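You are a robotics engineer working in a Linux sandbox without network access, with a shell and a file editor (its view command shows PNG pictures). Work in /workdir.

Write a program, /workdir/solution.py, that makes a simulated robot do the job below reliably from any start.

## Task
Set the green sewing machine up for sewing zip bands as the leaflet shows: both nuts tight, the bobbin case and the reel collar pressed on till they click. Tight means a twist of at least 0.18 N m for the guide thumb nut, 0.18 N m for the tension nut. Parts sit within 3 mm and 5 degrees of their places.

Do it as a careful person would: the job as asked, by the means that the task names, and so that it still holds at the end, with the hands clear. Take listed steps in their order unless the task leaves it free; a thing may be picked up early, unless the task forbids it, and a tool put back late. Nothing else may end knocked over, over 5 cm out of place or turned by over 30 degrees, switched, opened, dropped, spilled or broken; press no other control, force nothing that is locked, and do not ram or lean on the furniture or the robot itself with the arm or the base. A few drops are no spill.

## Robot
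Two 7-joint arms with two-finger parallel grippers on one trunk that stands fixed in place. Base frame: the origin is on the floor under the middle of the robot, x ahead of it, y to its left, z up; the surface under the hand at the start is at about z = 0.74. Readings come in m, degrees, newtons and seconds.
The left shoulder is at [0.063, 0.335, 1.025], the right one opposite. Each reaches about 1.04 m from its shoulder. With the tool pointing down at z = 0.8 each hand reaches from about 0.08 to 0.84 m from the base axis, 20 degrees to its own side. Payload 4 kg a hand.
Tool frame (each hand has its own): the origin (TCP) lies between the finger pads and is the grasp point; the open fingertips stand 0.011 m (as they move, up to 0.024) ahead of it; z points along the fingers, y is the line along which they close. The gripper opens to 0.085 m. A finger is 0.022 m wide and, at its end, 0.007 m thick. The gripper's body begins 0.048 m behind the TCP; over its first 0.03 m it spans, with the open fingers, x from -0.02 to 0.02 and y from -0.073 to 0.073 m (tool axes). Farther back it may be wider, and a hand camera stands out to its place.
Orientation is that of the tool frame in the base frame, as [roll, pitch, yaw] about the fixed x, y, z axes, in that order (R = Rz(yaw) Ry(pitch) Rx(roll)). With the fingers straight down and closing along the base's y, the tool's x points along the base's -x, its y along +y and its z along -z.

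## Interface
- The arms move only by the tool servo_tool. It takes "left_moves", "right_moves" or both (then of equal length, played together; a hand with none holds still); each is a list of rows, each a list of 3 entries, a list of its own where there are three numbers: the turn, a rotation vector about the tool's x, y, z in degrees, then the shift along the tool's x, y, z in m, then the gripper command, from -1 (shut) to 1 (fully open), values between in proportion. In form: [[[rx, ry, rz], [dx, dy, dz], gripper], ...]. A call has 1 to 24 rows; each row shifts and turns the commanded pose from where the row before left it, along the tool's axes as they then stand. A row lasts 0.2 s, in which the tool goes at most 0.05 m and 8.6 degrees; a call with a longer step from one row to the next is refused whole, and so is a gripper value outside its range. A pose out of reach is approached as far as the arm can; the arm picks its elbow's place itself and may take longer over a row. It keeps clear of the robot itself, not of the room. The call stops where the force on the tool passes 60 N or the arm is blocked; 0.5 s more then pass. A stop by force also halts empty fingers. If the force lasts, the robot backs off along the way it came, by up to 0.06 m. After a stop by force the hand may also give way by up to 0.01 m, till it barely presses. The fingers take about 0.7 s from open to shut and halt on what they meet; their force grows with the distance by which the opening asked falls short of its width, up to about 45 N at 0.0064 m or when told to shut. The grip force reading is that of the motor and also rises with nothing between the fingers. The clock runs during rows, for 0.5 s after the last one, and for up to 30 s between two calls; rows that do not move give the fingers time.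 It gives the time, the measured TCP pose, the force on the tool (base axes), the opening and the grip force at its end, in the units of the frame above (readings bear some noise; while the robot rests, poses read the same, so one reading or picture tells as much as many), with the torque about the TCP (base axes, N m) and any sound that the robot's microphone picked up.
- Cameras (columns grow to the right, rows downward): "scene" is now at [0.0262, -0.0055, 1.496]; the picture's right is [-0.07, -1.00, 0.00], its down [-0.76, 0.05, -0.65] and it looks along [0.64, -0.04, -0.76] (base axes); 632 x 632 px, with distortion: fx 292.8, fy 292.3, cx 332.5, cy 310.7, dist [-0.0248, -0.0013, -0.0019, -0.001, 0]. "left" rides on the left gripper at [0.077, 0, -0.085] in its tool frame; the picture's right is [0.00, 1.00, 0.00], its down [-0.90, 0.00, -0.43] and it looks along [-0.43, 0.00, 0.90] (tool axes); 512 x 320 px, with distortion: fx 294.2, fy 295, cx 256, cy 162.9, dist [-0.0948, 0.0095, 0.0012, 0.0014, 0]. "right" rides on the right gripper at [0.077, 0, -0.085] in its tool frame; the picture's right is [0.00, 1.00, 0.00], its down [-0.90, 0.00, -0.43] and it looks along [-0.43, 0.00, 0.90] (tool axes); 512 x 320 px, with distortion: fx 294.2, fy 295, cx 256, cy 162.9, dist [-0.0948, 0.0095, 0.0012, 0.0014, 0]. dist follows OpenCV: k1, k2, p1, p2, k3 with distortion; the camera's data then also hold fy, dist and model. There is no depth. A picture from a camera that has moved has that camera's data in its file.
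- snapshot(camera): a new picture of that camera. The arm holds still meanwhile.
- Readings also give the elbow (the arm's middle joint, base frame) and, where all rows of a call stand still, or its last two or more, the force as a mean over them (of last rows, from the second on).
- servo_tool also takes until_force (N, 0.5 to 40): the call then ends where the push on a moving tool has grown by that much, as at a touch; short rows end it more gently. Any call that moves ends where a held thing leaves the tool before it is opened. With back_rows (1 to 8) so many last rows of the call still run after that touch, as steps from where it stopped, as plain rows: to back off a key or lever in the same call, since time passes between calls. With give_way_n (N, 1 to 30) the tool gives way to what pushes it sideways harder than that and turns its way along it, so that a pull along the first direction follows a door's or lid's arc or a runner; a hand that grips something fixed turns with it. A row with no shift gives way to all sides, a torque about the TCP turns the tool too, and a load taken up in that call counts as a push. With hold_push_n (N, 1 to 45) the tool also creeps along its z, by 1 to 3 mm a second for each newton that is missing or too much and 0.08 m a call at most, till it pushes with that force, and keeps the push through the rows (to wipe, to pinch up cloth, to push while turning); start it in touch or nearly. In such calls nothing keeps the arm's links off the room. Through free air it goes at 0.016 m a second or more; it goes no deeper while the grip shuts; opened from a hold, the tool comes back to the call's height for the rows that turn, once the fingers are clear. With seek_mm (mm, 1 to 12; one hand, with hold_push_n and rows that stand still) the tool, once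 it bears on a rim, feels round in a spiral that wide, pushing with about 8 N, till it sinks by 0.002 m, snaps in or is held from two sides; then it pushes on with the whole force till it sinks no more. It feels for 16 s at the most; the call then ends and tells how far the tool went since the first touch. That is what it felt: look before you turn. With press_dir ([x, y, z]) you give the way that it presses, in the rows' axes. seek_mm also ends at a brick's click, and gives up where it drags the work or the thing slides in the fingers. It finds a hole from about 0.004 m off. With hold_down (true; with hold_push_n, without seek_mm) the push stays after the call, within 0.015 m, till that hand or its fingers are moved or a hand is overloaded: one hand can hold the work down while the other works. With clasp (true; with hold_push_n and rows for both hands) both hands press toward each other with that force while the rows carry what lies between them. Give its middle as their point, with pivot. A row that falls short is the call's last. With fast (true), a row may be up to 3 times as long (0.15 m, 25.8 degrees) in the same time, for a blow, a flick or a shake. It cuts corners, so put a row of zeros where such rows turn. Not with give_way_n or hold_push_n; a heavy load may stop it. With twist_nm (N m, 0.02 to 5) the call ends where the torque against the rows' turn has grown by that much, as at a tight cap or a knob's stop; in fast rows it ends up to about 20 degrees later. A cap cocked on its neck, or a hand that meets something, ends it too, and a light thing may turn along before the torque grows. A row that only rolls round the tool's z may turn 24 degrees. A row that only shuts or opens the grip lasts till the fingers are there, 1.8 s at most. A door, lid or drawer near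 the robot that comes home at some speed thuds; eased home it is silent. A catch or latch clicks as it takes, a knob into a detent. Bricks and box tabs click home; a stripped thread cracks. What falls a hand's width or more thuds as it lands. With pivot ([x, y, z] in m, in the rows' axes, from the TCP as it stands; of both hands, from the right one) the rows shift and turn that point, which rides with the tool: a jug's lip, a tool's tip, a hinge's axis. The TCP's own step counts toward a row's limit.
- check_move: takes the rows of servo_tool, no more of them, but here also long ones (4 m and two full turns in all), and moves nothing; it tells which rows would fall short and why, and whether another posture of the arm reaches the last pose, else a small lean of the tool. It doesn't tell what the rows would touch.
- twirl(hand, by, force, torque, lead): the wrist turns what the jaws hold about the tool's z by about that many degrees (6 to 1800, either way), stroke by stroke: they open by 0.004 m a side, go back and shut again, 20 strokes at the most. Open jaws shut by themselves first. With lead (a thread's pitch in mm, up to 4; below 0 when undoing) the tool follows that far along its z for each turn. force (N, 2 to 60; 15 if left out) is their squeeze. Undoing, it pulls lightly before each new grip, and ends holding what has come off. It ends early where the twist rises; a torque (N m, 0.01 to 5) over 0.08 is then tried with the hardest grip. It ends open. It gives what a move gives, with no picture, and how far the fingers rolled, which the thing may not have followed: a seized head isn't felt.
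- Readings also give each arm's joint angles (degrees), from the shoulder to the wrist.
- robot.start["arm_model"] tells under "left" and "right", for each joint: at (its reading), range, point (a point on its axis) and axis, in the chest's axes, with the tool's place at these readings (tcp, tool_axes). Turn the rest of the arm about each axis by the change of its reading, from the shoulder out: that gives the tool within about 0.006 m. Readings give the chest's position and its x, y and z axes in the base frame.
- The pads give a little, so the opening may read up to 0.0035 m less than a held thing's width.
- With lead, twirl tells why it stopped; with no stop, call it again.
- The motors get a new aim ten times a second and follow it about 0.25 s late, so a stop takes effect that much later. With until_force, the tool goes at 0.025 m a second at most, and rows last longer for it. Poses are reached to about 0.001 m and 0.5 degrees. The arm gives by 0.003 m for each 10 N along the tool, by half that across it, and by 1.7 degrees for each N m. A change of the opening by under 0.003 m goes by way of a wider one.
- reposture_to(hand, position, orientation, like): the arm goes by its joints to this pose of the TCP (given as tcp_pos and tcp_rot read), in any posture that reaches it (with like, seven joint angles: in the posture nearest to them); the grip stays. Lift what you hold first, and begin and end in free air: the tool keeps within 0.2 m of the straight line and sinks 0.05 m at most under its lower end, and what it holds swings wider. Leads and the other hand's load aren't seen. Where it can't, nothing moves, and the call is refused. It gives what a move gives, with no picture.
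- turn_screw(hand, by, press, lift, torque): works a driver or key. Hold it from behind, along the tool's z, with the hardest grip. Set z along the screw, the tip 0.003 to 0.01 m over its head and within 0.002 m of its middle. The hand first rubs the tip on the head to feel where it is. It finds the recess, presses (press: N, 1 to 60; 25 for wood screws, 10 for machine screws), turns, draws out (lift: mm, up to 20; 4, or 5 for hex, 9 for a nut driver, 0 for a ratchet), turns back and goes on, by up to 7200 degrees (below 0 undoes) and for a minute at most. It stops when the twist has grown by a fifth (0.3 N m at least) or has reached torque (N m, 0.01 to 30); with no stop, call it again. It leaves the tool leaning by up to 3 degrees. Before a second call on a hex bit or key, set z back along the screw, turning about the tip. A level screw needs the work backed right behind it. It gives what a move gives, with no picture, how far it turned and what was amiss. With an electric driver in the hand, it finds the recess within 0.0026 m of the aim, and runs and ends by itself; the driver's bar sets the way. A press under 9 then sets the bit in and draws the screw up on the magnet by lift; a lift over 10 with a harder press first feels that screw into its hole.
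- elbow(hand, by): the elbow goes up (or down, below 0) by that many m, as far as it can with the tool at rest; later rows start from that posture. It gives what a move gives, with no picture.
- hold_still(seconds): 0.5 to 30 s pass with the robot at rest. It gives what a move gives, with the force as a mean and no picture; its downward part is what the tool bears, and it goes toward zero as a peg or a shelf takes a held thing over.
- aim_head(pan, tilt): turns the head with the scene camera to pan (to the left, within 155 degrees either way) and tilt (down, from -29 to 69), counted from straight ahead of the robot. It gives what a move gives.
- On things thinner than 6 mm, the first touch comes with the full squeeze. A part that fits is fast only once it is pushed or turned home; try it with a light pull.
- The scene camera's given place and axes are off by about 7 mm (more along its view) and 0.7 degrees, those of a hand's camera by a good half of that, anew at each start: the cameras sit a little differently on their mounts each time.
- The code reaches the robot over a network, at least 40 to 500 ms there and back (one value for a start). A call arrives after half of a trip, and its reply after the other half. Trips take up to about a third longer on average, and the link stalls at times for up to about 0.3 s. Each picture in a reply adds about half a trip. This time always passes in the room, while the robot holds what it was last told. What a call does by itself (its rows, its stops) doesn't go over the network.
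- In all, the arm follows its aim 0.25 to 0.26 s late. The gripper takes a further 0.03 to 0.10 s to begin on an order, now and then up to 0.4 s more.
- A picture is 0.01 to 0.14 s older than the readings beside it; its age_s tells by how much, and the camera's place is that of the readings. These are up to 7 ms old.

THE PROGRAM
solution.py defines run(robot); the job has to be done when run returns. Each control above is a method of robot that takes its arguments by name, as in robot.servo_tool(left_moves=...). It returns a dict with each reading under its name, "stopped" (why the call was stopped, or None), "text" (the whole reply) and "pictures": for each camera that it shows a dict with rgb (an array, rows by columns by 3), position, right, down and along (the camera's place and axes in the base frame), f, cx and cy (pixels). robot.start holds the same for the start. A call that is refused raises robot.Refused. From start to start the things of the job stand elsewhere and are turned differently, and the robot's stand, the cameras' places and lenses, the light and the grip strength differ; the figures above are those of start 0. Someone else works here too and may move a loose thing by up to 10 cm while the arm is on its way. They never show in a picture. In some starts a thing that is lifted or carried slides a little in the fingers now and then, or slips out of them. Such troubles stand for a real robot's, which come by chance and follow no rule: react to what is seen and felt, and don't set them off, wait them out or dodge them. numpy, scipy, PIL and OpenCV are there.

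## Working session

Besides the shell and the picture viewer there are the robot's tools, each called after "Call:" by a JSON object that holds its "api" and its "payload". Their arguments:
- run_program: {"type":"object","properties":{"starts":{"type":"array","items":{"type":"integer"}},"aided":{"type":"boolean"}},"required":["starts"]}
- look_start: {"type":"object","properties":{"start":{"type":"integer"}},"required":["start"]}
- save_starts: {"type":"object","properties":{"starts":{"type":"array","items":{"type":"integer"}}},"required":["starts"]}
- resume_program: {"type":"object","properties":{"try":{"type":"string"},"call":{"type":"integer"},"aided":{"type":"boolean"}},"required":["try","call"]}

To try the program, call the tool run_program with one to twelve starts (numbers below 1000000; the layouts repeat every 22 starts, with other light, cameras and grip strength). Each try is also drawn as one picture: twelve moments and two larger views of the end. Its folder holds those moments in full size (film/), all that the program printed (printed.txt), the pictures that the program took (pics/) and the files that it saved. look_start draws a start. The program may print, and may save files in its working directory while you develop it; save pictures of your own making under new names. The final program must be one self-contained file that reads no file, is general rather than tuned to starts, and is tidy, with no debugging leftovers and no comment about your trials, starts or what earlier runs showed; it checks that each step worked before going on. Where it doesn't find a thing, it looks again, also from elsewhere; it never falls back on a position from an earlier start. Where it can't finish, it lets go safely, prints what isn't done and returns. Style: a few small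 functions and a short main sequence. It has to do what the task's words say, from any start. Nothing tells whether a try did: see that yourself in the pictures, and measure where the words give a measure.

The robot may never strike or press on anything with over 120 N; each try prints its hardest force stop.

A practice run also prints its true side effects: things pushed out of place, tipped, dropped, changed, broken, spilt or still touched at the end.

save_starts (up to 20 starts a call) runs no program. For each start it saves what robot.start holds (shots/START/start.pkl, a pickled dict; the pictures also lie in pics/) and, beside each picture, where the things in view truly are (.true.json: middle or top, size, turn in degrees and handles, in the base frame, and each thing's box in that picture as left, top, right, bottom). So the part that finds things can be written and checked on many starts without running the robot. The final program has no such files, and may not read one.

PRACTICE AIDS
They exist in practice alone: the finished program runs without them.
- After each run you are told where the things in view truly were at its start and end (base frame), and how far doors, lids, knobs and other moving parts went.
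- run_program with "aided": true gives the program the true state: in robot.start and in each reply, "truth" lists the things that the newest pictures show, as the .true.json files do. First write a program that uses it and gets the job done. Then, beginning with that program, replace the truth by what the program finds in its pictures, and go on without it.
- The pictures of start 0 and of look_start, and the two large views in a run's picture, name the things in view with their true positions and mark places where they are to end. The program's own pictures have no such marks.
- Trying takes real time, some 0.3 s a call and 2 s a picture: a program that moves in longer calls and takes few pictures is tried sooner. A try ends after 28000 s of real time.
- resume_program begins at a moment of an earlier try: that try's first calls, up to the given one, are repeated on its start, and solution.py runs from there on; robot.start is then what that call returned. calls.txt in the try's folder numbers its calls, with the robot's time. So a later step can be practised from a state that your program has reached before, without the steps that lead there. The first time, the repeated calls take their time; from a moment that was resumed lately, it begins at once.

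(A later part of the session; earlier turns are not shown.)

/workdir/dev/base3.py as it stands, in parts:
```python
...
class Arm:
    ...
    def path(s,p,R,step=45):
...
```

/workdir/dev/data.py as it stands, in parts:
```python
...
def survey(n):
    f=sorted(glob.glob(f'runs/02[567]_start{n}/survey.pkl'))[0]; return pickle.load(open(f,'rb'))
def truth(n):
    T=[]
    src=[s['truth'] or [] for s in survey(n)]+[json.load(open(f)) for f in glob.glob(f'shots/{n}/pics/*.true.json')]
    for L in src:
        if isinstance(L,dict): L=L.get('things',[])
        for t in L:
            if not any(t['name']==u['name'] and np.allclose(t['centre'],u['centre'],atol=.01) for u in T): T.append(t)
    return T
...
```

View /workdir/v/a.png

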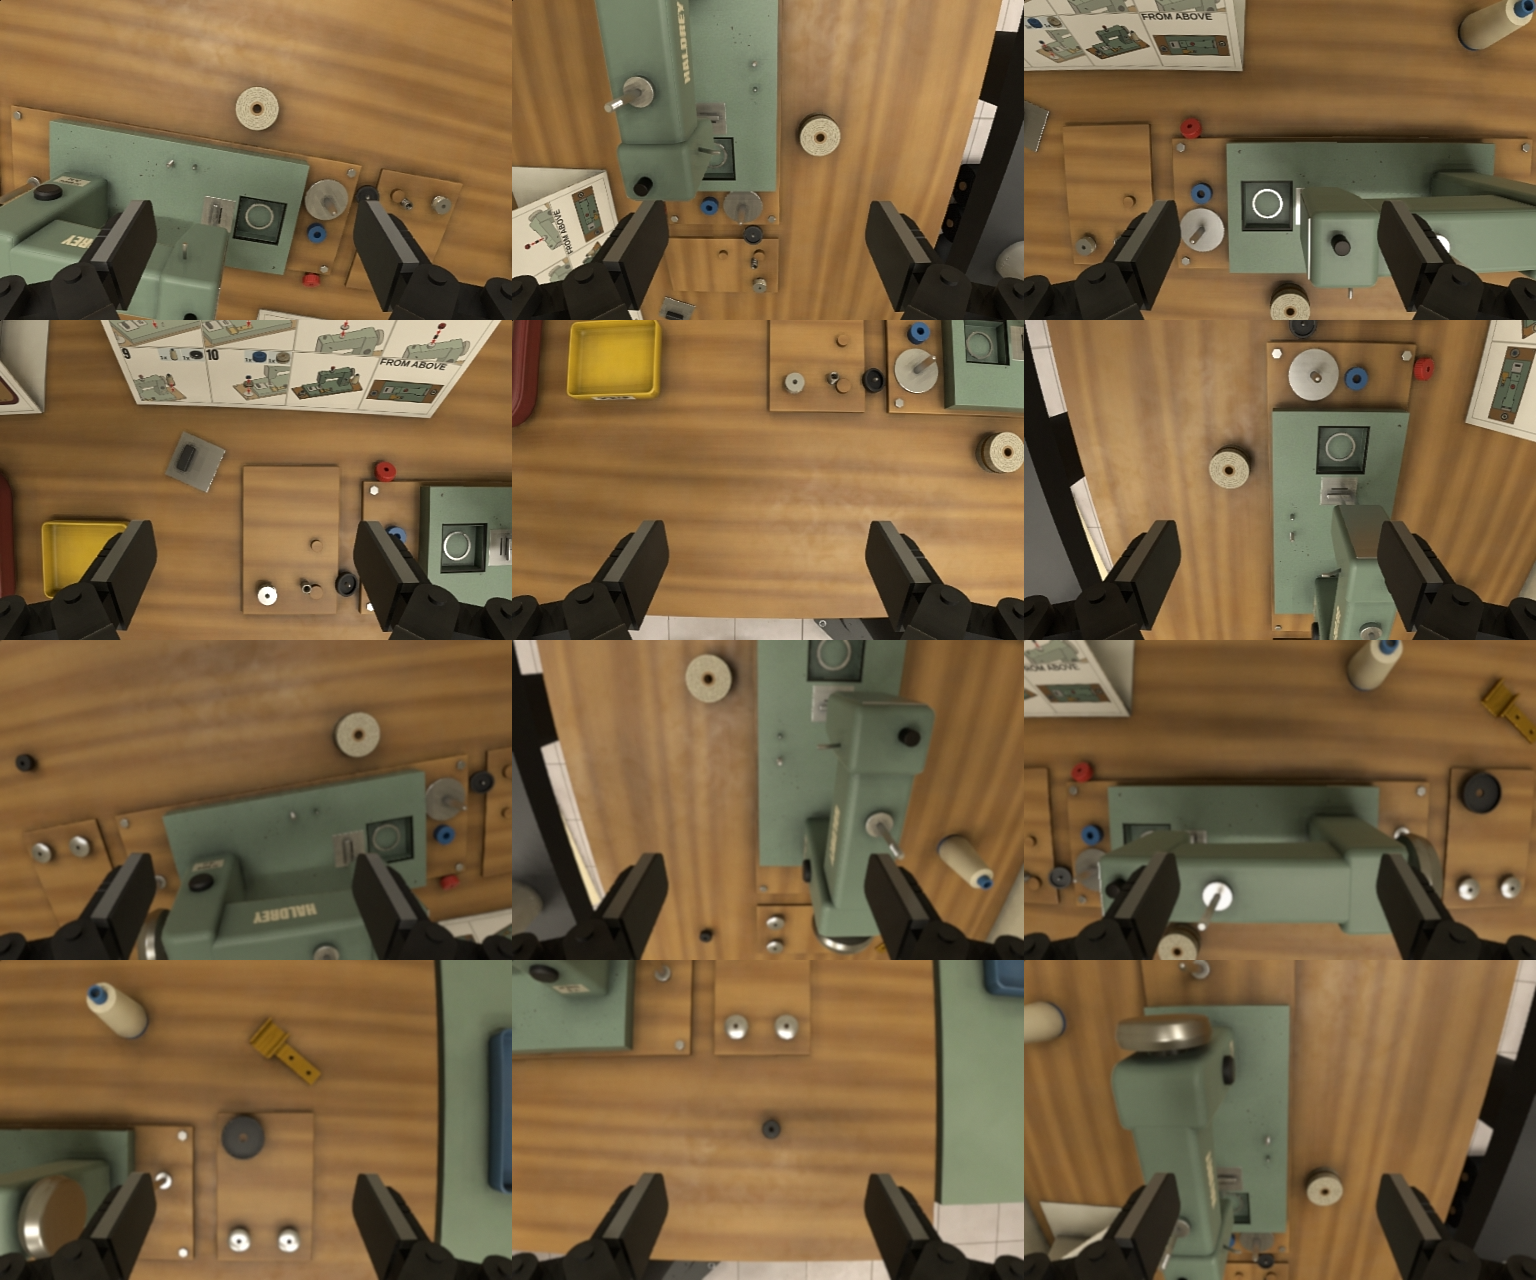

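```bash
mkdir -p /workdir/src && cd /workdir && cat > src/a_geometry.py <<'E'
"""Sets the green sewing machine up for zip bands, in the order of its leaflet.

Lengths are in mm, angles in degrees, poses are 4 x 4 matrices in the base frame.
"""
import itertools
from dataclasses import dataclass, field

import cv2
import numpy as np
from scipy.spatial.transform import Rotation

TABLE = 740.0
UP = np.array([0.0, 0.0, 1.0])


class Trouble(Exception):
    """A step did not work."""


# ---------------------------------------------------------------- geometry

def turn(vector):
    return Rotation.from_rotvec(np.radians(vector)).as_matrix()


def turn_vector(matrix):
    return np.degrees(Rotation.from_matrix(matrix).as_rotvec())


def pose(position=(0, 0, 0), rotation=(0, 0, 0)):
    """A pose from a position and a rotation vector or matrix."""
    result = np.eye(4)
    result[:3, :3] = rotation if np.ndim(rotation) == 2 else turn(rotation)
    result[:3, 3] = position
    return result


def apply(frame, points):
    return np.asarray(points) @ frame[:3, :3].T + frame[:3, 3]


def raised(frame, height):
    return pose(UP * height) @ frame


def inverse(frame):
    return np.linalg.inv(frame)


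def length(vectors):
    return np.linalg.norm(vectors, axis=-1)


def tilt(frame):
    return np.degrees(np.arccos(np.clip(frame[2, 2], -1, 1)))


def ring(radius, z, centre=(0, 0), count=32):
    angle = np.arange(count) * 2 * np.pi / count
    return np.c_[centre[0] + radius * np.cos(angle), centre[1] + radius * np.sin(angle), np.full(count, z)]


def corners(*ranges):
    return np.array(list(itertools.product(*ranges)), float)


@dataclass
class Solid:
    """A box with rounded upright edges, which may be a cylinder."""
    frame: np.ndarray
    half: np.ndarray
    rounding: float = 0.0

    def moved(self, frame):
        return Solid(frame @ self.frame, self.half, self.rounding)

    def distance(self, points):
        out = np.abs((points - self.frame[:3, 3]) @ self.frame[:3, :3]) - self.half
        x, y, z = out[..., 0] + self.rounding, out[..., 1] + self.rounding, out[..., 2]
        side = np.hypot(np.maximum(x, 0), np.maximum(y, 0)) + np.minimum(np.maximum(x, y), 0) - self.rounding
        return np.hypot(np.maximum(side, 0), np.maximum(z, 0)) + np.minimum(np.maximum(side, z), 0)

    def hides(self, eye, points):
        back = inverse(self.frame)
        start = apply(back, points)
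        way = apply(back, eye) - start + 1e-9
        half = self.half - [0.2 * self.rounding, 0.2 * self.rounding, 0] - 0.5
        a, b = (-half - start) / way, (half - start) / way
        enter, leave = np.minimum(a, b).max(-1), np.maximum(a, b).min(-1)
        return (enter < leave) & (leave > 0) & (enter < 1)


def box(xs, ys, zs, rounding=0.0):
    ranges = np.array([xs, ys, zs], float)
    return Solid(pose(ranges.mean(1)), np.ptp(ranges, axis=1) / 2, rounding)


def rod(centre, radius, zs):
    return box(centre[0] + np.array([-radius, radius]), centre[1] + np.array([-radius, radius]), zs, radius)


# ---------------------------------------------------------------- the machine
# Its frame lies on the table under the middle of the bed: x to the right, y to the back.

BED = 35.7
BAY, PIN, STUD = (-128, 5), (-28, -60), (4, -60)
TOP_POST, CONE_POST, REEL_POST = (5.4, 14.6), (222, 20), (-222, -35)
BOLTS = corners((-248, 248), (-82, 82))
BODY = [
    box((-260, 260), (-94, 94), (0, 10)),
    box((-180, 180), (-88, -29), (10, BED)), box((-180, 180), (39, 88), (10, BED)),
    box((-180, -162), (-88, 88), (10, BED)), box((-94, 180), (-88, 88), (10, BED)),
    box((-87, -35), (-13, 43), (110, 215)), box((-35, 100), (-8.5, 40), (150, 206)),
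    box((85, 152), (-20, 52), (BED, 210)), box((150, 172), (-17, 49), (142, 208)),
]
FITTINGS = [
    rod((-67, 20), 9, (215, 228)), box((-65, -55), (-36, -13), (174, 186)), box((-75, -50), (-5, 30), (BED, 110)),
    box((108, 136), (-31, -20), (101, 129)), rod(PIN, 3, (BED, 47)), rod(STUD, 3, (BED, 56)),
    rod(TOP_POST, 11, (206, 211)), rod(TOP_POST, 3, (211, 254)), rod(CONE_POST, 10, (10, 16)),
    rod(CONE_POST, 5, (16, 88)), rod(REEL_POST, 32, (10, 14)), rod(REEL_POST, 5, (14, 60)),
] + [rod(bolt, 6, (10, 14)) for bolt in BOLTS]


# ---------------------------------------------------------------- the hand

def fingertip(opening):
    """How far the fingertips stand ahead of the TCP."""
    return np.sqrt(57.5 ** 2 - (opening / 2 - 5.5) ** 2) - 33.2


def linkage(opening):
    """The outer joints (y, z) of a finger's linkage, from the palm outward."""
    swing = np.arccos((opening / 2 - 5.5) / 57.5) - 0.99
    elbow = np.array([30.6 + 31.7 * np.cos(swing), -83.7 + 31.7 * np.sin(swing)])
    return elbow, np.array([opening / 2 + 25.7, fingertip(opening) - 51])


def hand_spheres(opening):
    """Rows (x, y, z, radius) that cover hand and wrist; the first FINGER_SPHERES are the pads."""
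    face, tip = opening / 2, fingertip(opening)
    elbow, knuckle = linkage(opening)
    pads = [(x, face + y, tip - 2.5, 2.5) for x in (-8.5, 0, 8.5) for y in (2.5, 5)]
    pads += [(x, face + 6.5, tip - z, 6.5) for x in (-4.5, 4.5) for z in (11, 20, 29)]
    links = [(x, *(elbow + (knuckle - elbow) * t), 9) for x in (-7, 7) for t in (0, 0.33, 0.67, 1)]
    links += [(x, face + 15, tip - 40, 10) for x in (-8, 8)]
    links += [(x, 14 + face * t, -75 + (tip + 30) * t, 9) for x in (-10, 10) for t in (0.3, 0.7)]
    links += [(0, 40, -80, 16), (0, 12, -100, 30), (50, 30, -151, 20), (66, 25, -151, 17)]
    body = [(-42, 0, -94, 15), (-42, 0, -110, 15), (81, 0, -98, 22), (55, 0, -115, 18), (64, 0, -151, 18)]
    body += [(0, 0, -z, 39) for z in (115, 140, 165, 190, 215)] + [(0, 0, -z, 49) for z in (255, 282, 310)]
    mirror = np.array([1, -1, 1, 1])
    return np.vstack([pads, pads * mirror, links, links * mirror, body])


FINGER_SPHERES = 24


def finger_outlines(opening):
    """Convex point sets that cover what the hand's camera sees of the fingers."""
    face, tip = opening / 2, fingertip(opening)
    elbow, knuckle = linkage(opening)
    pad = np.vstack([corners((-11, 11), (face, face + 8), (tip, tip - 38)),
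                     corners((-11, 11), [face + 14], (tip - 6, tip - 38))])
    links = np.vstack([corners((-19, 19), (face + 1, face + 14), [tip - 37]), corners((-19, 19), [5], [-72]),
                       corners((-15, 15), [face + 16], [tip - 26]),
                       corners((-15, 15), [knuckle[0] + 8], [knuckle[1] + 7]),
                       corners((-15, 15), [elbow[0] + 9], [max(elbow[1], -75)])])
    return [piece * [1, side, 1] for piece in (pad, links) for side in (1, -1)]
E
cat > src/b_camera.py <<'E'


# ---------------------------------------------------------------- pictures

@dataclass
class Camera:
    """What is learnt about a hand's camera: its pose on the tool and how it shows the table's wood."""
    mount: np.ndarray
    wood: np.ndarray = None


class Shot:
    """A picture of a hand's camera with the tool pose that it was taken from."""

    def __init__(self, picture, camera, tool, opening):
        self.camera, self.tool = camera, tool
        self.rgb = picture["rgb"].astype(np.float32)
        self.focal = np.array([picture["f"], picture["fy"]])
        self.centre = np.array([picture["cx"], picture["cy"]])
        self.lens = np.array(picture["dist"], float)
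        self.clear = np.zeros(self.rgb.shape[:2], np.uint8)
        self.clear[2:-2, 2:-2] = 1
        for piece in finger_outlines(opening):
            hull = cv2.convexHull(self.project(apply(tool, piece)).round().astype(np.int32))
            cv2.fillConvexPoly(self.clear, hull, 0)
        self.clear = cv2.erode(self.clear, np.ones((7, 7), np.uint8))

    @property
    def frame(self):
        return self.tool @ self.camera.mount

    @property
    def eye(self):
        return self.frame[:3, 3]

    def project(self, points, frame=None):
        frame = self.frame if frame is None else frame
        local = (points - frame[:3, 3]) @ frame[:3, :3]
        flat = local[..., :2] / np.maximum(local[..., 2:], 1.0)
        r2 = np.minimum((flat ** 2).sum(-1, keepdims=True), 2.0)
        k1, k2, p1, p2 = self.lens[:4]
        skew = np.array([p2, p1])
        bent = flat * (1 + k1 * r2 + k2 * r2 ** 2 + 2 * (flat @ skew)[..., None]) + skew * r2
        return bent * self.focal + self.centre

    def on_level(self, pixels, z):
        """Where the rays through these pixels meet the level plane at z."""
        bent = (np.reshape(pixels, (-1, 1, 2)) - self.centre) / self.focal
        flat = cv2.undistortPoints(bent, np.eye(3), self.lens)[:, 0]
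        rays = np.c_[flat, np.ones(len(flat))] @ self.frame[:3, :3].T
        return self.eye + rays * (z - self.eye[2]) / np.minimum(rays[:, 2:], -0.05)

    def sees(self, points, solids=()):
        seen = read(self.clear, self.project(points), cv2.INTER_NEAREST) > 0
        for solid in solids:
            seen &= ~solid.hides(self.eye, points)
        return seen


def read(image, pixels, interpolation=cv2.INTER_LINEAR):
    """The image's values at an array of pixels of any shape; 0 outside."""
    flat = np.clip(pixels, -9, 9999).astype(np.float32).reshape(len(pixels), -1, 2)
    values = cv2.remap(image, flat, None, interpolation)
    return values.reshape(pixels.shape[:-1] + image.shape[2:])


def edge_offsets(strength, steps, reach):
    """Picks a peak in each row of edge strengths, favouring near ones; gives its offset and strength."""
    inner = strength[:, 1:-1]
    peaks = inner * ((inner >= strength[:, 2:]) & (inner > strength[:, :-2]))
    best = np.argmax(peaks * np.exp(-(steps[1:-1] / reach) ** 2), axis=1) + 1
    a, b, c = (strength[np.arange(len(best)), best + i] for i in (-1, 0, 1))
    fine = np.clip(0.5 * (a - c) / np.minimum(a - 2 * b + c, -1e-6), -1, 1)
    return steps[best] + fine * (steps[1] - steps[0]), b * (peaks.max(1) > 0)


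def slopes(image, pixels, normals, reach):
    """The image's change per pixel along the normals, out to reach on both sides."""
    steps = np.arange(-reach - 1, reach + 1.01, 0.5)
    line = pixels[:, None] + normals[:, None] * steps[:, None]
    sideways = (normals[:, ::-1] * [1, -1])[:, None]
    profile = sum(read(image, line + k * sideways, cv2.INTER_CUBIC) for k in (-1, 0, 1)) / 3
    return profile[:, 2:] - profile[:, :-2], steps[1:-1]


def robust_step(jacobian, offsets, weights, spread, prior, slack):
    """The change of the unknowns that best explains the offsets, and draws them by prior within slack."""
    step = np.zeros(len(prior))
    for _ in range(6):
        w = weights / (1 + ((offsets - jacobian @ step) / spread) ** 2)
        step = np.linalg.solve(jacobian.T @ (jacobian * w[:, None]) + np.diag(slack ** -2.0),
                               jacobian.T @ (w * offsets) + prior / slack ** 2)
    return step


def pixel_shifts(shot, points, normals, frame):
    """How far the points' pixels go along the normals per mm and per degree that frame moves in itself."""
    local, base = apply(inverse(frame), points), shot.project(points)
    moves = list(np.eye(3)) + [np.cross(axis, local) * np.pi / 180 for axis in np.eye(3)]
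    return np.stack([((shot.project(apply(frame, local + 0.01 * move)) - base) * normals).sum(1) / 0.01
                     for move in moves], axis=1)


# ---------------------------------------------------------------- finding the machine

def greenness(shot):
    red, green, blue = np.log(shot.rgb + 8).transpose(2, 0, 1)
    return np.clip((green - red) * 6 + 0.8, 0, 1) * np.clip((green - blue) * 10 + 0.5, 0, 1)


def rough_machine(shots):
    """The bed is the long patch that is green from every side."""
    grid = np.stack(np.meshgrid(np.arange(250, 1000, 4.0), np.arange(-560, 560, 4.0), [TABLE + BED]), -1)[:, :, 0]
    seen = np.array([shot.sees(grid) for shot in shots])
    green = np.array([read(greenness(shot), shot.project(grid)) > 0.5 for shot in shots]) & seen
    patch = ((green.sum(0) > 0.75 * seen.sum(0)) & (seen.sum(0) >= 3)).astype(np.float32)
    best = (0, None)
    for yaw in range(-135, -44, 3):
        axes = turn([0, 0, yaw])
        local = np.abs(np.stack(np.meshgrid(*[np.arange(-220, 221, 4.0)] * 2, [0]), -1)[:, :, 0] @ axes)
        outside = np.maximum(local[..., 0] - 180, local[..., 1] - 88)
        kernel = (outside < 0) / np.sum(outside < 0) - (abs(outside - 15) < 15) / np.sum(abs(outside - 15) < 15)
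        match = cv2.filter2D(patch, -1, kernel, borderType=cv2.BORDER_CONSTANT)
        if match.max() > best[0]:
            best = (match.max(), pose([*grid.reshape(-1, 3)[match.argmax(), :2], TABLE], axes))
    if best[0] < 0.4:
        raise Trouble("the sewing machine is not in sight")
    return best[1]


def machine_edges(eye):
    """Sharp edges of the machine as seen from eye, in its frame: points, directions, and +1 or -1 where
    it is known that the picture gets brighter or darker outward."""
    def loop(points, per_side, sign):
        ways = np.roll(points, -1, 0) - points
        share = (np.arange(per_side)[:, None, None] + 0.5) / per_side
        return np.c_[(points + share * ways).reshape(-1, 3), np.tile(ways, (per_side, 1)),
                     np.full(per_side * len(points), sign)]

    def square(centre, half, z):
        return np.c_[centre + half * np.array([[-1, -1], [1, -1], [1, 1], [-1, 1]]), np.full(4, z)]

    rows = [loop(square((0, 0), np.array([180, 88]), BED), 30, 0), loop(square(BAY, 33.75, BED), 12, 1),
            loop(ring(32.1, 14, REEL_POST), 1, 0)]
    rows += [loop(ring(5.9, 13.7, bolt, 8), 1, 0) for bolt in BOLTS]
    for centre, radius, zs in ((REEL_POST, 5, (25, 55)), (CONE_POST, 5, (30, 75)), (TOP_POST, 3, (222, 245))):
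        aside = np.cross(UP, np.r_[centre, 0] - eye)
        for side in (-1, 1):
            rows += [[*(np.r_[centre, z] + aside * side * radius / length(aside)), *UP, 0] for z in np.linspace(*zs, 8)]
    rows = np.vstack(rows)
    return rows[:, :3], rows[:, 3:6] / length(rows[:, 3:6])[:, None], rows[:, 6]


def fit_machine(shots, machine):
    """Fits the machine's pose and both cameras' mounts to the machine's edges in all the shots."""
    cameras = list({id(shot.camera): shot.camera for shot in shots}.values())
    slack = np.r_[50, 50, 1e-3, 1e-3, 1e-3, 10, np.tile([4, 4, 6, 0.5, 0.5, 0.5], len(cameras))]
    moved = np.zeros(len(slack))
    for reach in (16, 10, 6, 4, 3, 2, 2):
        solids, equations = [solid.moved(machine) for solid in BODY], []
        for shot in shots:
            points, ways, signs = machine_edges(apply(inverse(machine), shot.eye))
            if reach > 5:
                points, ways, signs = points[:120], ways[:120], signs[:120]
            points, ahead = apply(machine, points), apply(machine, points + ways)
            seen = shot.sees(points, solids)
            if seen.sum() < 10:
                continue
            points, pixels, signs = points[seen], shot.project(points[seen]), signs[seen, None]
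            along = shot.project(ahead[seen]) - pixels
            normals = along[:, ::-1] * [-1, 1] / length(along)[:, None]
            if reach > 5:
                change, steps = slopes(greenness(shot), pixels, normals, reach)
                strength = np.maximum(-60 * change, 0)
            else:
                change, steps = slopes(shot.rgb, pixels, normals, reach)
                strength = np.where(signs == 0, length(change), np.maximum(signs * change.sum(-1) / 1.7, 0))
            offsets, strength = edge_offsets(strength, steps, reach)
            jacobian = np.zeros((len(points), len(slack)))
            jacobian[:, :6] = pixel_shifts(shot, points, normals, machine)
            column = 6 + 6 * [camera is shot.camera for camera in cameras].index(True)
            jacobian[:, column:column + 6] = -pixel_shifts(shot, points, normals, shot.frame)
            equations.append(np.c_[jacobian, offsets, np.clip(strength / 12 - 0.2, 0, 1)])
        equations = np.vstack(equations)
        jacobian, offsets, weights = equations[:, :-2], equations[:, -2], equations[:, -1]
        step = robust_step(jacobian, offsets, weights * 4, 0.2 * reach, -moved, slack)
        moved += step
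        machine = machine @ pose(step[:3], step[3:6])
        for camera, change in zip(cameras, step[6:].reshape(-1, 6)):
            camera.mount = camera.mount @ pose(change[:3], change[3:])
    misfit = np.median(abs(offsets[weights > 0.3]))
    if misfit > 0.8:
        raise Trouble("the sewing machine's edges do not fit")
    DEBUG.update(moved=moved, misfit=misfit, n=(weights > 0.3).sum())
    return machine
E
cat > dev/lib.py <<'E'
import glob,sys,pickle,time
sys.path.insert(0,'/workdir')
from dev.data import *
DEBUG={}
for f in sorted(glob.glob('/workdir/src/[a-y]_*.py')): exec(compile(open(f).read(),f,'exec'))
NOM=pose([76.7,0,-84.3],np.array([[0,1,0],[-np.cos(np.radians(25.46)),0,-np.sin(np.radians(25.46))],[-np.sin(np.radians(25.46)),0,np.cos(np.radians(25.46))]]).T)
TT=pickle.load(open('/workdir/dev/truth.pkl','rb'))
def load(n,cal=True):
    cams={s:Camera(NOM.copy()) for s in('left','right')}
    m=None
    if cal:
        c=pickle.load(open('/workdir/dev/cal.pkl','rb'))[n]; m=c[0]; cams['left'].mount,cams['right'].mount=c[1:]
    return [Shot(s,cams[s['side']],pose(s['tcp'],s['rot']),s['open']) for s in survey(n)],m
E
cat > dev/t_machine.py <<'E'
from lib import *
cal={}
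for n in range(22):
    S,_=load(n,False); t=time.time(); m0=rough_machine(S); t1=time.time(); m=fit_machine(S,m0)
    cal[n]=(m,S[0].camera.mount,S[-1].camera.mount)
    print(n,m0[:2,3],round(turn_vector(m0[:3,:3])[2]),m[:2,3],turn_vector(m[:3,:3])[2].round(2),DEBUG['moved'][6:],DEBUG['misfit'].round(2),DEBUG['n'],'%.1f %.1f'%(t1-t,time.time()-t1))
pickle.dump(cal,open('/workdir/dev/cal.pkl','wb'))
E
python dev/t_machine.py
```

```text
0 [586. -80.] -90 [586.9 -79.7] -89.98 [ 0.8 -5.6  9.1 -0.3 -0.1  0.2 -2.9  2.2  0.9 -0.3  0.1  0.2] 0.14 1470 0.8 1.5
1 [634. -32.] -90 [636.9 -30.1] -90.02 [ 1.   4.8 -4.2 -0.2 -0.1 -0.1  1.3  1.5 -3.9  0.1  0.  -0.2] 0.16 1565 0.6 1.3
2 [638.  20.] -90 [637.  20.] -89.98 [-0.1 -2.   3.3 -0.4  0.3  0.1  1.9  3.3  0.9  0.3 -0.1  0.3] 0.15 1450 0.5 1.3
3 [586. -80.] -90 [586.9 -79.8] -89.96 [ 0.1 -1.1  0.2 -0.2 -0.   0.1  4.4 -2.4  8.1 -0.4 -0.1 -0.4] 0.17 1470 0.6 1.4
4 [638. -32.] -90 [637.1 -29.8] -89.95 [-1.2  1.4 -0.  -0.3  0.1 -0.2  3.   1.2  4.1 -0.4 -0.2  0. ] 0.16 1563 0.5 1.3
5 [590.  20.] -90 [586.8  20.1] -89.98 [-0.3  2.1 10.3 -0.1  0.1  0.2  0.7  2.8 -8.8  0.2  0.6  0. ] 0.15 1436 0.6 1.3
6 [590. -32.] -90 [587.  -29.8] -89.98 [ 0.5  0.1  7.7 -0.1 -0.1  0.2  1.2  3.2 -2.1  0.1  0.2  0.1] 0.17 1491 0.6 1.3
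7 [586. -80.] -90 [587. -80.] -89.98 [ 1.7 -2.5 -1.5 -0.6  0.3  0.4  2.8 -1.7  5.2  0.1 -0.3 -0.1] 0.15 1525 0.6 1.3
8 [586. -84.] -90 [586.8 -79.9] -90.01 [-0.3 -1.9 -7.5 -0.5 -0.2 -0.1  0.6  3.4 -2.9  0.  -0.3 -0.2] 0.16 1550 0.6 1.4
9 [586.  20.] -90 [586.9  20.2] -90.0 [ 1.6 -2.6  2.   0.5 -0.2  0.  -0.7 -1.7 -1.4  0.4  0.2 -0. ] 0.19 1403 0.6 1.4
10 [586. -80.] -90 [586.9 -80.1] -90.01 [ 2.   0.7 -3.  -0.   0.3 -0.5 -4.9  2.5 -5.9 -0.3 -0.1 -0.1] 0.15 1521 0.5 1.2
11 [638.  20.] -90 [637.1  20.2] -90.0 [-0.5  1.8  2.9 -0.2 -0.1 -0.2  0.7  2.6 -1.2 -0.  -0.2 -0.1] 0.16 1457 0.5 1.1
12 [590.  20.] -90 [587.   20.1] -90.0 [ 0.9 -0.4 -2.5 -0.2  0.1  0.5  1.6  1.3 -7.7 -0.5  0.   0. ] 0.17 1477 0.5 1.2
13 [586. -80.] -90 [586.8 -80. ] -89.97 [ 3.1 -0.9 -3.3 -0.1  0.1 -0.  -0.8  2.7 -5.5 -0.1  0.5 -0.1] 0.14 1573 0.5 1.1
14 [586.  72.] -90 [586.9  70.1] -89.99 [-0.2 -4.9 -4.7 -0.4  0.4  0.3  2.2  1.9  4.2 -0.1 -0.1 -0.1] 0.17 1267 0.6 1.0
15 [586.  16.] -90 [586.9  20.3] -89.97 [-4.6 -5.4 -3.9  0.1 -0.2  0.3  1.1 -0.4 -4.5 -0.5 -0.  -0. ] 0.19 1452 0.6 1.1
16 [590. -80.] -90 [586.9 -79.8] -90.0 [ 0.7 -4.2 -1.3 -0.4 -0.3  0.4  0.7 -2.  -2.7  0.2 -0.4  0.1] 0.15 1526 0.6 1.2
17 [586. -32.] -90 [586.8 -30.1] -90.01 [-1.5  4.4 -7.8 -0.5  0.5 -0.3 -2.8 -0.3  2.9  0.2  0.   0.6] 0.16 1474 0.6 1.2
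18 [ 586. -132.] -90 [ 586.7 -129.8] -89.99 [  1.5  -1.4  -4.5  -0.5  -0.1   0.1  -4.3  -0.5 -10.1   0.2  -0.4   0.2] 0.16 1616 0.5 1.3
19 [590.  20.] -90 [587.   20.4] -89.98 [ 1.1  0.3 -6.9 -0.2  0.3 -0.3  0.2  2.7  0.7 -0.3  0.2  0. ] 0.17 1435 0.6 1.2
20 [586.  20.] -90 [587.  20.] -89.99 [-0.2  2.5  3.7  0.4  0.1 -0.1  1.3 -1.3 -5.6  0.2  0.2 -0.3] 0.16 1447 0.5 1.1
21 [590.  20.] -90 [586.9  20.1] -90.02 [-2.2 -1.8 -1.4  0.  -0.1  0.  -2.4  4.7  4.4  0.2 -0.1 -0.2] 0.17 1421 0.6 1.2
```

```bash
cd /workdir && cat > dev/t_crops.py <<'E'
from lib import *
names=['bobbin case','large bobbin','bay cover plate','zip guide','guide thumb nut','tension disc','tension spring','tension nut','cone dish','small thread cone','zip reel','reel collar']
rows={k:[] for k in names}; cnt={k:[] for k in names}
for n in range(22):
    S,m=load(n); sol=[s.moved(m) for s in BODY]
    for k in names:
        t=[t for t in TT[n] if t['name']==k]
        if not t: print('no truth',n,k); rows[k].append(np.zeros((68,68,3),'u1')); continue
        t=t[0]; c=np.array(t['centre'])*1e3; r=max(t['size'])*500+6
        V=[s for s in S if s.sees(c+ring(r*.7,0,count=6),sol).all()]
        cnt[k].append(len(V))
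        if not V: print('unseen',n,k,c); rows[k].append(np.zeros((68,68,3),'u1')); continue
        s=max(V,key=lambda s:(s.eye-c)[2]/length(s.eye-c)); p=s.project(c); R=r*294/length(s.eye-c)*1.15
        g=np.stack(np.meshgrid(*[np.linspace(-R,R,68)]*2),-1)+p
        rows[k].append(read(s.rgb,g,cv2.INTER_CUBIC).clip(0,255).astype('u1'))
grid([i for k in names for i in rows[k]],22)
for k in names: print(k,cnt[k])
E
python dev/t_crops.py
```

```text
unseen 4 small thread cone [ 905. -316.  791.]
unseen 19 bay cover plate [664. 272. 757.]
bobbin case [6, 5, 6, 6, 3, 3, 5, 7, 6, 3, 6, 1, 4, 3, 3, 1, 6, 4, 7, 7, 1, 5]
large bobbin [3, 4, 5, 3, 4, 1, 4, 4, 3, 2, 4, 4, 3, 3, 1, 3, 3, 4, 5, 1, 3, 3]
bay cover plate [5, 1, 2, 4, 4, 1, 3, 2, 3, 3, 2, 6, 1, 3, 3, 3, 3, 3, 1, 0, 3, 3]
zip guide [5, 1, 4, 1, 3, 1, 1, 3, 2, 4, 5, 4, 5, 2, 6, 2, 1, 2, 1, 2, 4, 3]
guide thumb nut [3, 3, 2, 4, 7, 4, 5, 1, 4, 3, 3, 4, 5, 1, 2, 3, 2, 5, 1, 4, 4, 1]
tension disc [3, 4, 3, 3, 4, 3, 3, 3, 3, 3, 3, 4, 3, 4, 4, 4, 2, 1, 2, 3, 3, 4]
tension spring [3, 3, 3, 7, 6, 6, 6, 3, 3, 6, 4, 6, 6, 3, 2, 3, 4, 5, 7, 6, 1, 5]
tension nut [7, 5, 3, 7, 2, 3, 5, 4, 4, 7, 2, 2, 2, 3, 2, 7, 7, 6, 3, 6, 1, 1]
cone dish [1, 2, 4, 2, 2, 2, 2, 1, 3, 2, 1, 2, 2, 2, 2, 2, 1, 3, 1, 2, 2, 2]
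small thread cone [1, 1, 6, 4, 0, 5, 1, 2, 5, 1, 2, 6, 1, 1, 5, 6, 4, 2, 2, 4, 1, 4]
zip reel [7, 7, 1, 6, 5, 6, 6, 6, 4, 6, 5, 4, 3, 3, 1, 2, 6, 6, 6, 3, 5, 6]
reel collar [6, 6, 4, 6, 5, 1, 4, 5, 3, 4, 7, 6, 2, 7, 2, 4, 8, 4, 4, 2, 3, 5]
```

View /workdir/v/a.png

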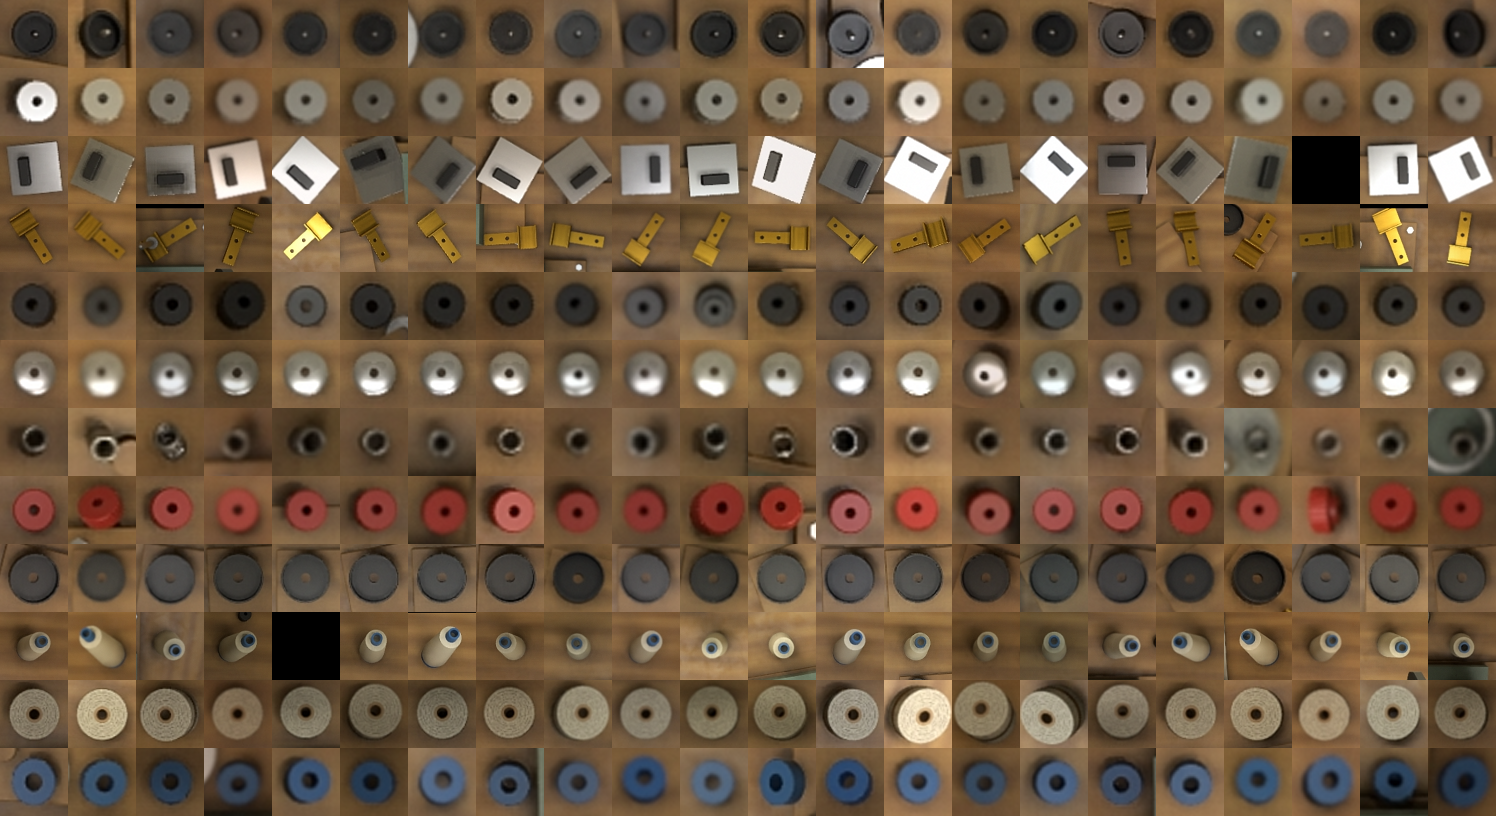

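```bash
cd /workdir
cat > dev/t_col.py <<'E'
from lib import *
names={'bobbin case':(12,3),'large bobbin':(9,5.5),'bay cover plate':(28,-4.5),'zip guide':(0,-2),'guide thumb nut':(9,8),'tension disc':(11,1),'tension spring':(5,9),'tension nut':(9,8),'cone dish':(18,-2),'small thread cone':(14,36),'zip reel':(20,15),'reel collar':(10,6.5)}
def chroma(rgb):
    l=np.log(rgb+4); return np.stack([l[...,0]-l[...,1],l[...,2]-l[...,1],l[...,1]],-1)
R={k:[] for k in list(names)+['wood','bed']}; W=[]
for n in range(22):
    S,m=load(n); sol=[s.moved(m) for s in BODY]
    for side in (0,1):
        C=[chroma(cv2.blur(s.rgb,(3,3))) for s in S[6*side:6*side+6]]
        ws=[c[(s.clear>0)&(c[...,0]>.2)&(c[...,1]<-.25)&(c[...,0]<.7)] for c,s in zip(C,S[6*side:])]
        w=np.median(np.vstack(ws),0); W.append(w)
        for c,s,wv in zip(C,S[6*side:],ws):
            w0=np.r_[w[:2],np.median(wv[:,2])]
            R['wood']+=list(wv[::300]-w0)
            X=apply(m,np.c_[np.linspace(-170,170,20),np.full(20,-75),np.full(20,BED)]); ok=s.sees(X,sol)
            R['bed']+=list(read(c,s.project(X))[ok]-w0)
            for t in TT[n]:
                if t['name'] not in names or t['tilt']>5: continue
                r,z=names[t['name']]; X=np.array(t['centre'])*1e3+ring(r,z,count=8); ok=s.sees(X,sol)
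                if ok.all(): R[t['name']].append(np.median(read(c,s.project(X)),0)-w0)
np.set_printoptions(precision=2)
W=np.array(W); print('wood',W.min(0),np.median(W,0),W.max(0))
im=np.full((900,1500,3),255,'u1'); cols=[(0,0,0),(255,0,255),(128,128,128),(200,160,0),(80,80,80),(0,200,200),(0,200,0),(255,0,0),(0,0,120),(255,150,150),(255,128,0),(0,0,255),(150,100,50),(0,100,0)]
for (k,v),c in list(zip(R.items(),cols))[::-1]:
    v=np.array(v); print('%18s'%k,len(v),*[np.percentile(v[:,i],[2,50,98]) for i in range(3)])
    for p in v[:1500]:
        cv2.circle(im,(int(400+p[0]*300),int(500-p[1]*400)),2,c,-1); cv2.circle(im,(int(1100+p[2]*200),int(500-p[1]*400)),2,c,-1)
grid([im],1)
E
python dev/t_col.py
```

```text
wood [ 0.23 -0.52  4.31] [ 0.28 -0.46  4.56] [ 0.35 -0.4   4.88]
               bed 2870 [-0.4  -0.38 -0.35] [0.28 0.31 0.34] [0.08 0.24 0.4 ]
              wood 75908 [-0.07  0.    0.05] [-0.16 -0.    0.16] [-0.64  0.    0.27]
       reel collar 91 [-0.72 -0.63 -0.46] [0.67 0.75 0.8 ] [-0.41 -0.2   0.19]
          zip reel 99 [-0.22 -0.2  -0.2 ] [0.24 0.26 0.29] [0.13 0.32 0.56]
 small thread cone 64 [-0.23 -0.22 -0.21] [0.24 0.28 0.3 ] [0.33 0.49 0.61]
         cone dish 46 [-0.27 -0.25 -0.24] [0.38 0.4  0.43] [-0.98 -0.51 -0.09]
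       tension nut 75 [0.29 0.66 0.8 ] [0.16 0.29 0.39] [-0.76 -0.5   0.03]
    tension spring 99 [-0.25 -0.14 -0.07] [0.13 0.25 0.34] [-0.52 -0.26  0.05]
      tension disc 128 [-0.26 -0.23 -0.2 ] [0.29 0.33 0.44] [0.09 0.19 0.75]
   guide thumb nut 69 [-0.25 -0.21 -0.13] [0.2  0.34 0.41] [-0.95 -0.69 -0.17]
         zip guide 76 [-0.11  0.02  0.05] [-0.83 -0.69 -0.24] [-0.29 -0.08  0.69]
   bay cover plate 41 [-0.28 -0.22 -0.2 ] [0.28 0.32 0.47] [-0.23 -0.07  1.  ]
      large bobbin 70 [-0.28 -0.2  -0.17] [0.24 0.29 0.46] [-0.17 -0.02  1.06]
       bobbin case 83 [-0.26 -0.23 -0.1 ] [0.18 0.39 0.42] [-1.54 -0.91 -0.22]
```

View /workdir/v/a.png

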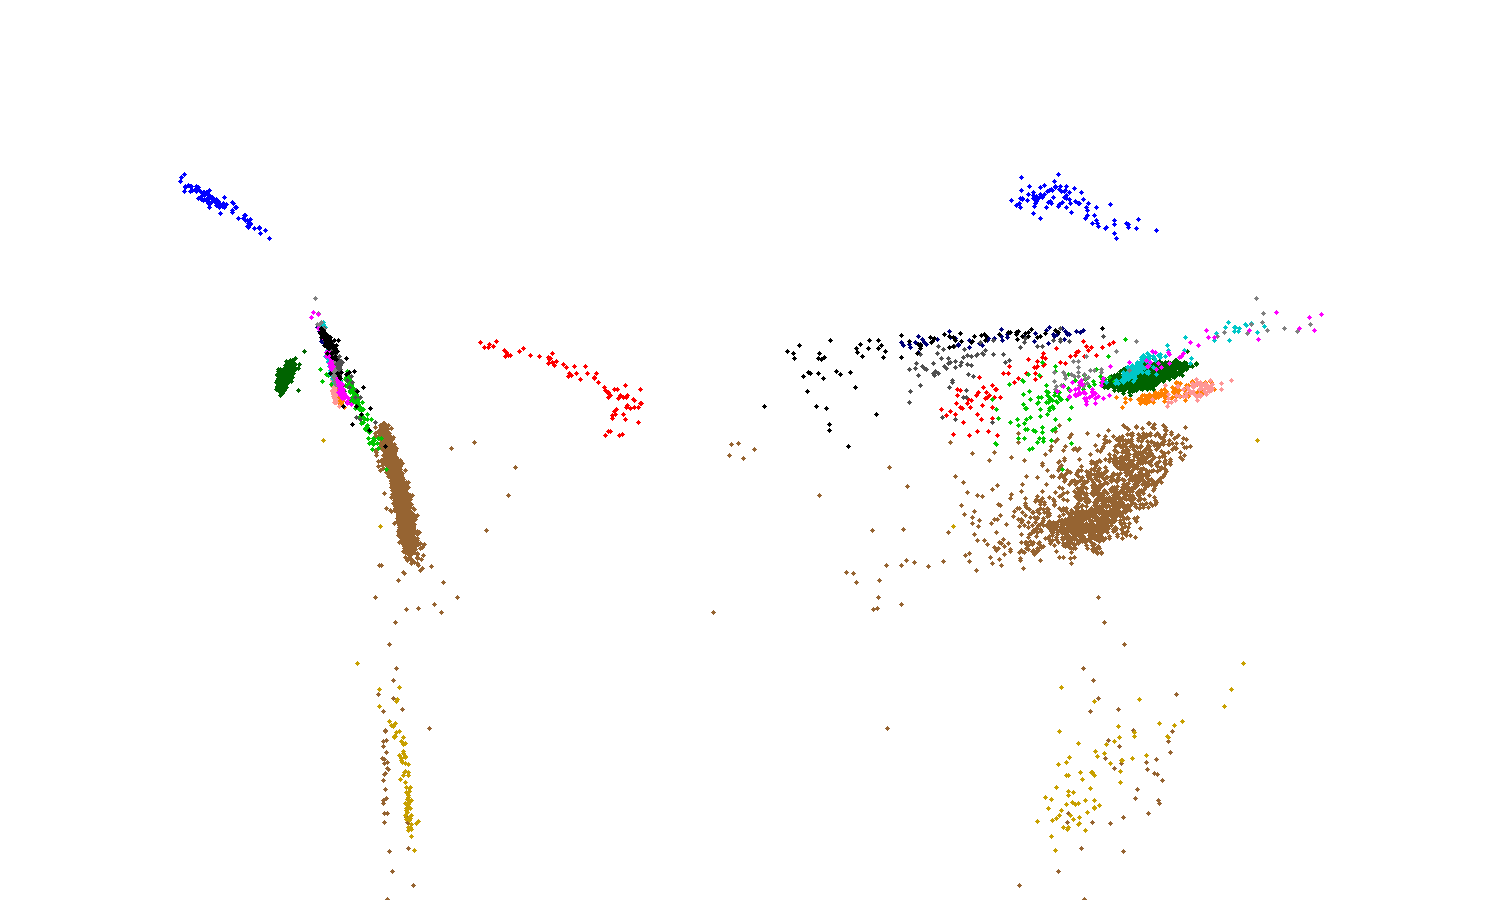

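```bash
cd /workdir && cat >> dev/lib.py <<'E'
def old_shots():
    c=pickle.load(open('/workdir/dev/cal.pkl','rb'))[0]; cams={'left':Camera(c[1]),'right':Camera(c[2])}; out=[]
    for f in sorted(glob.glob('/workdir/runs/0[012]*_start0/shot_*.pkl')):
        s=pickle.load(open(f,'rb'))
        if not s.get('truth') or 'rot' not in s or np.ndim(s['rot'])!=2: continue
        sh=Shot(s,cams[s['side']],pose(np.array(s['tcp'])*1e3,s['rot']),s['open']*1e3); T=s['truth']
        sh.truth=T.get('things',[]) if isinstance(T,dict) else T; sh.file=f[14:]; sh.open=s['open']*1e3; out.append(sh)
    return out,c[0]
def crop(s,c,r,size=150):
    p=s.project(c); R=r*294/length(s.eye-c)*1.15
    g=np.stack(np.meshgrid(*[np.linspace(-R,R,size)]*2),-1)+p
    return read(s.rgb,g,cv2.INTER_CUBIC).clip(0,255).astype('u1'),(lambda q:(q-p+R)*(size-1)/(2*R))
NAMES=['bobbin case','large bobbin','bay cover plate','zip guide','guide thumb nut','tension disc','tension spring','tension nut','cone dish','small thread cone','zip reel','reel collar']
E
cat > dev/t_close.py <<'E'
from lib import *
S,m=old_shots(); print(len(S)); ims=[]
for k in NAMES:
    V=[]
    for s in S:
        for t in s.truth:
            if t['name']==k:
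                c=np.array(t['centre'])*1e3
                if s.sees(c[None])[0]: V.append((length(s.eye-c),s,c,max(t['size'])*500+5))
    V.sort(key=lambda v:v[0]); K=[]
    for v in V:
        if all(length(v[1].eye-u[1].eye)>60 for u in K): K.append(v)
    row=[(255*(crop(s,c,r,190)[0]/255)**.7).astype('u1') for d,s,c,r in K[:4]]; row+=[np.zeros((190,190,3),'u1')]*(4-len(row)); ims+=row
grid(ims,8)
E
python dev/t_close.py
```

```text
189
```

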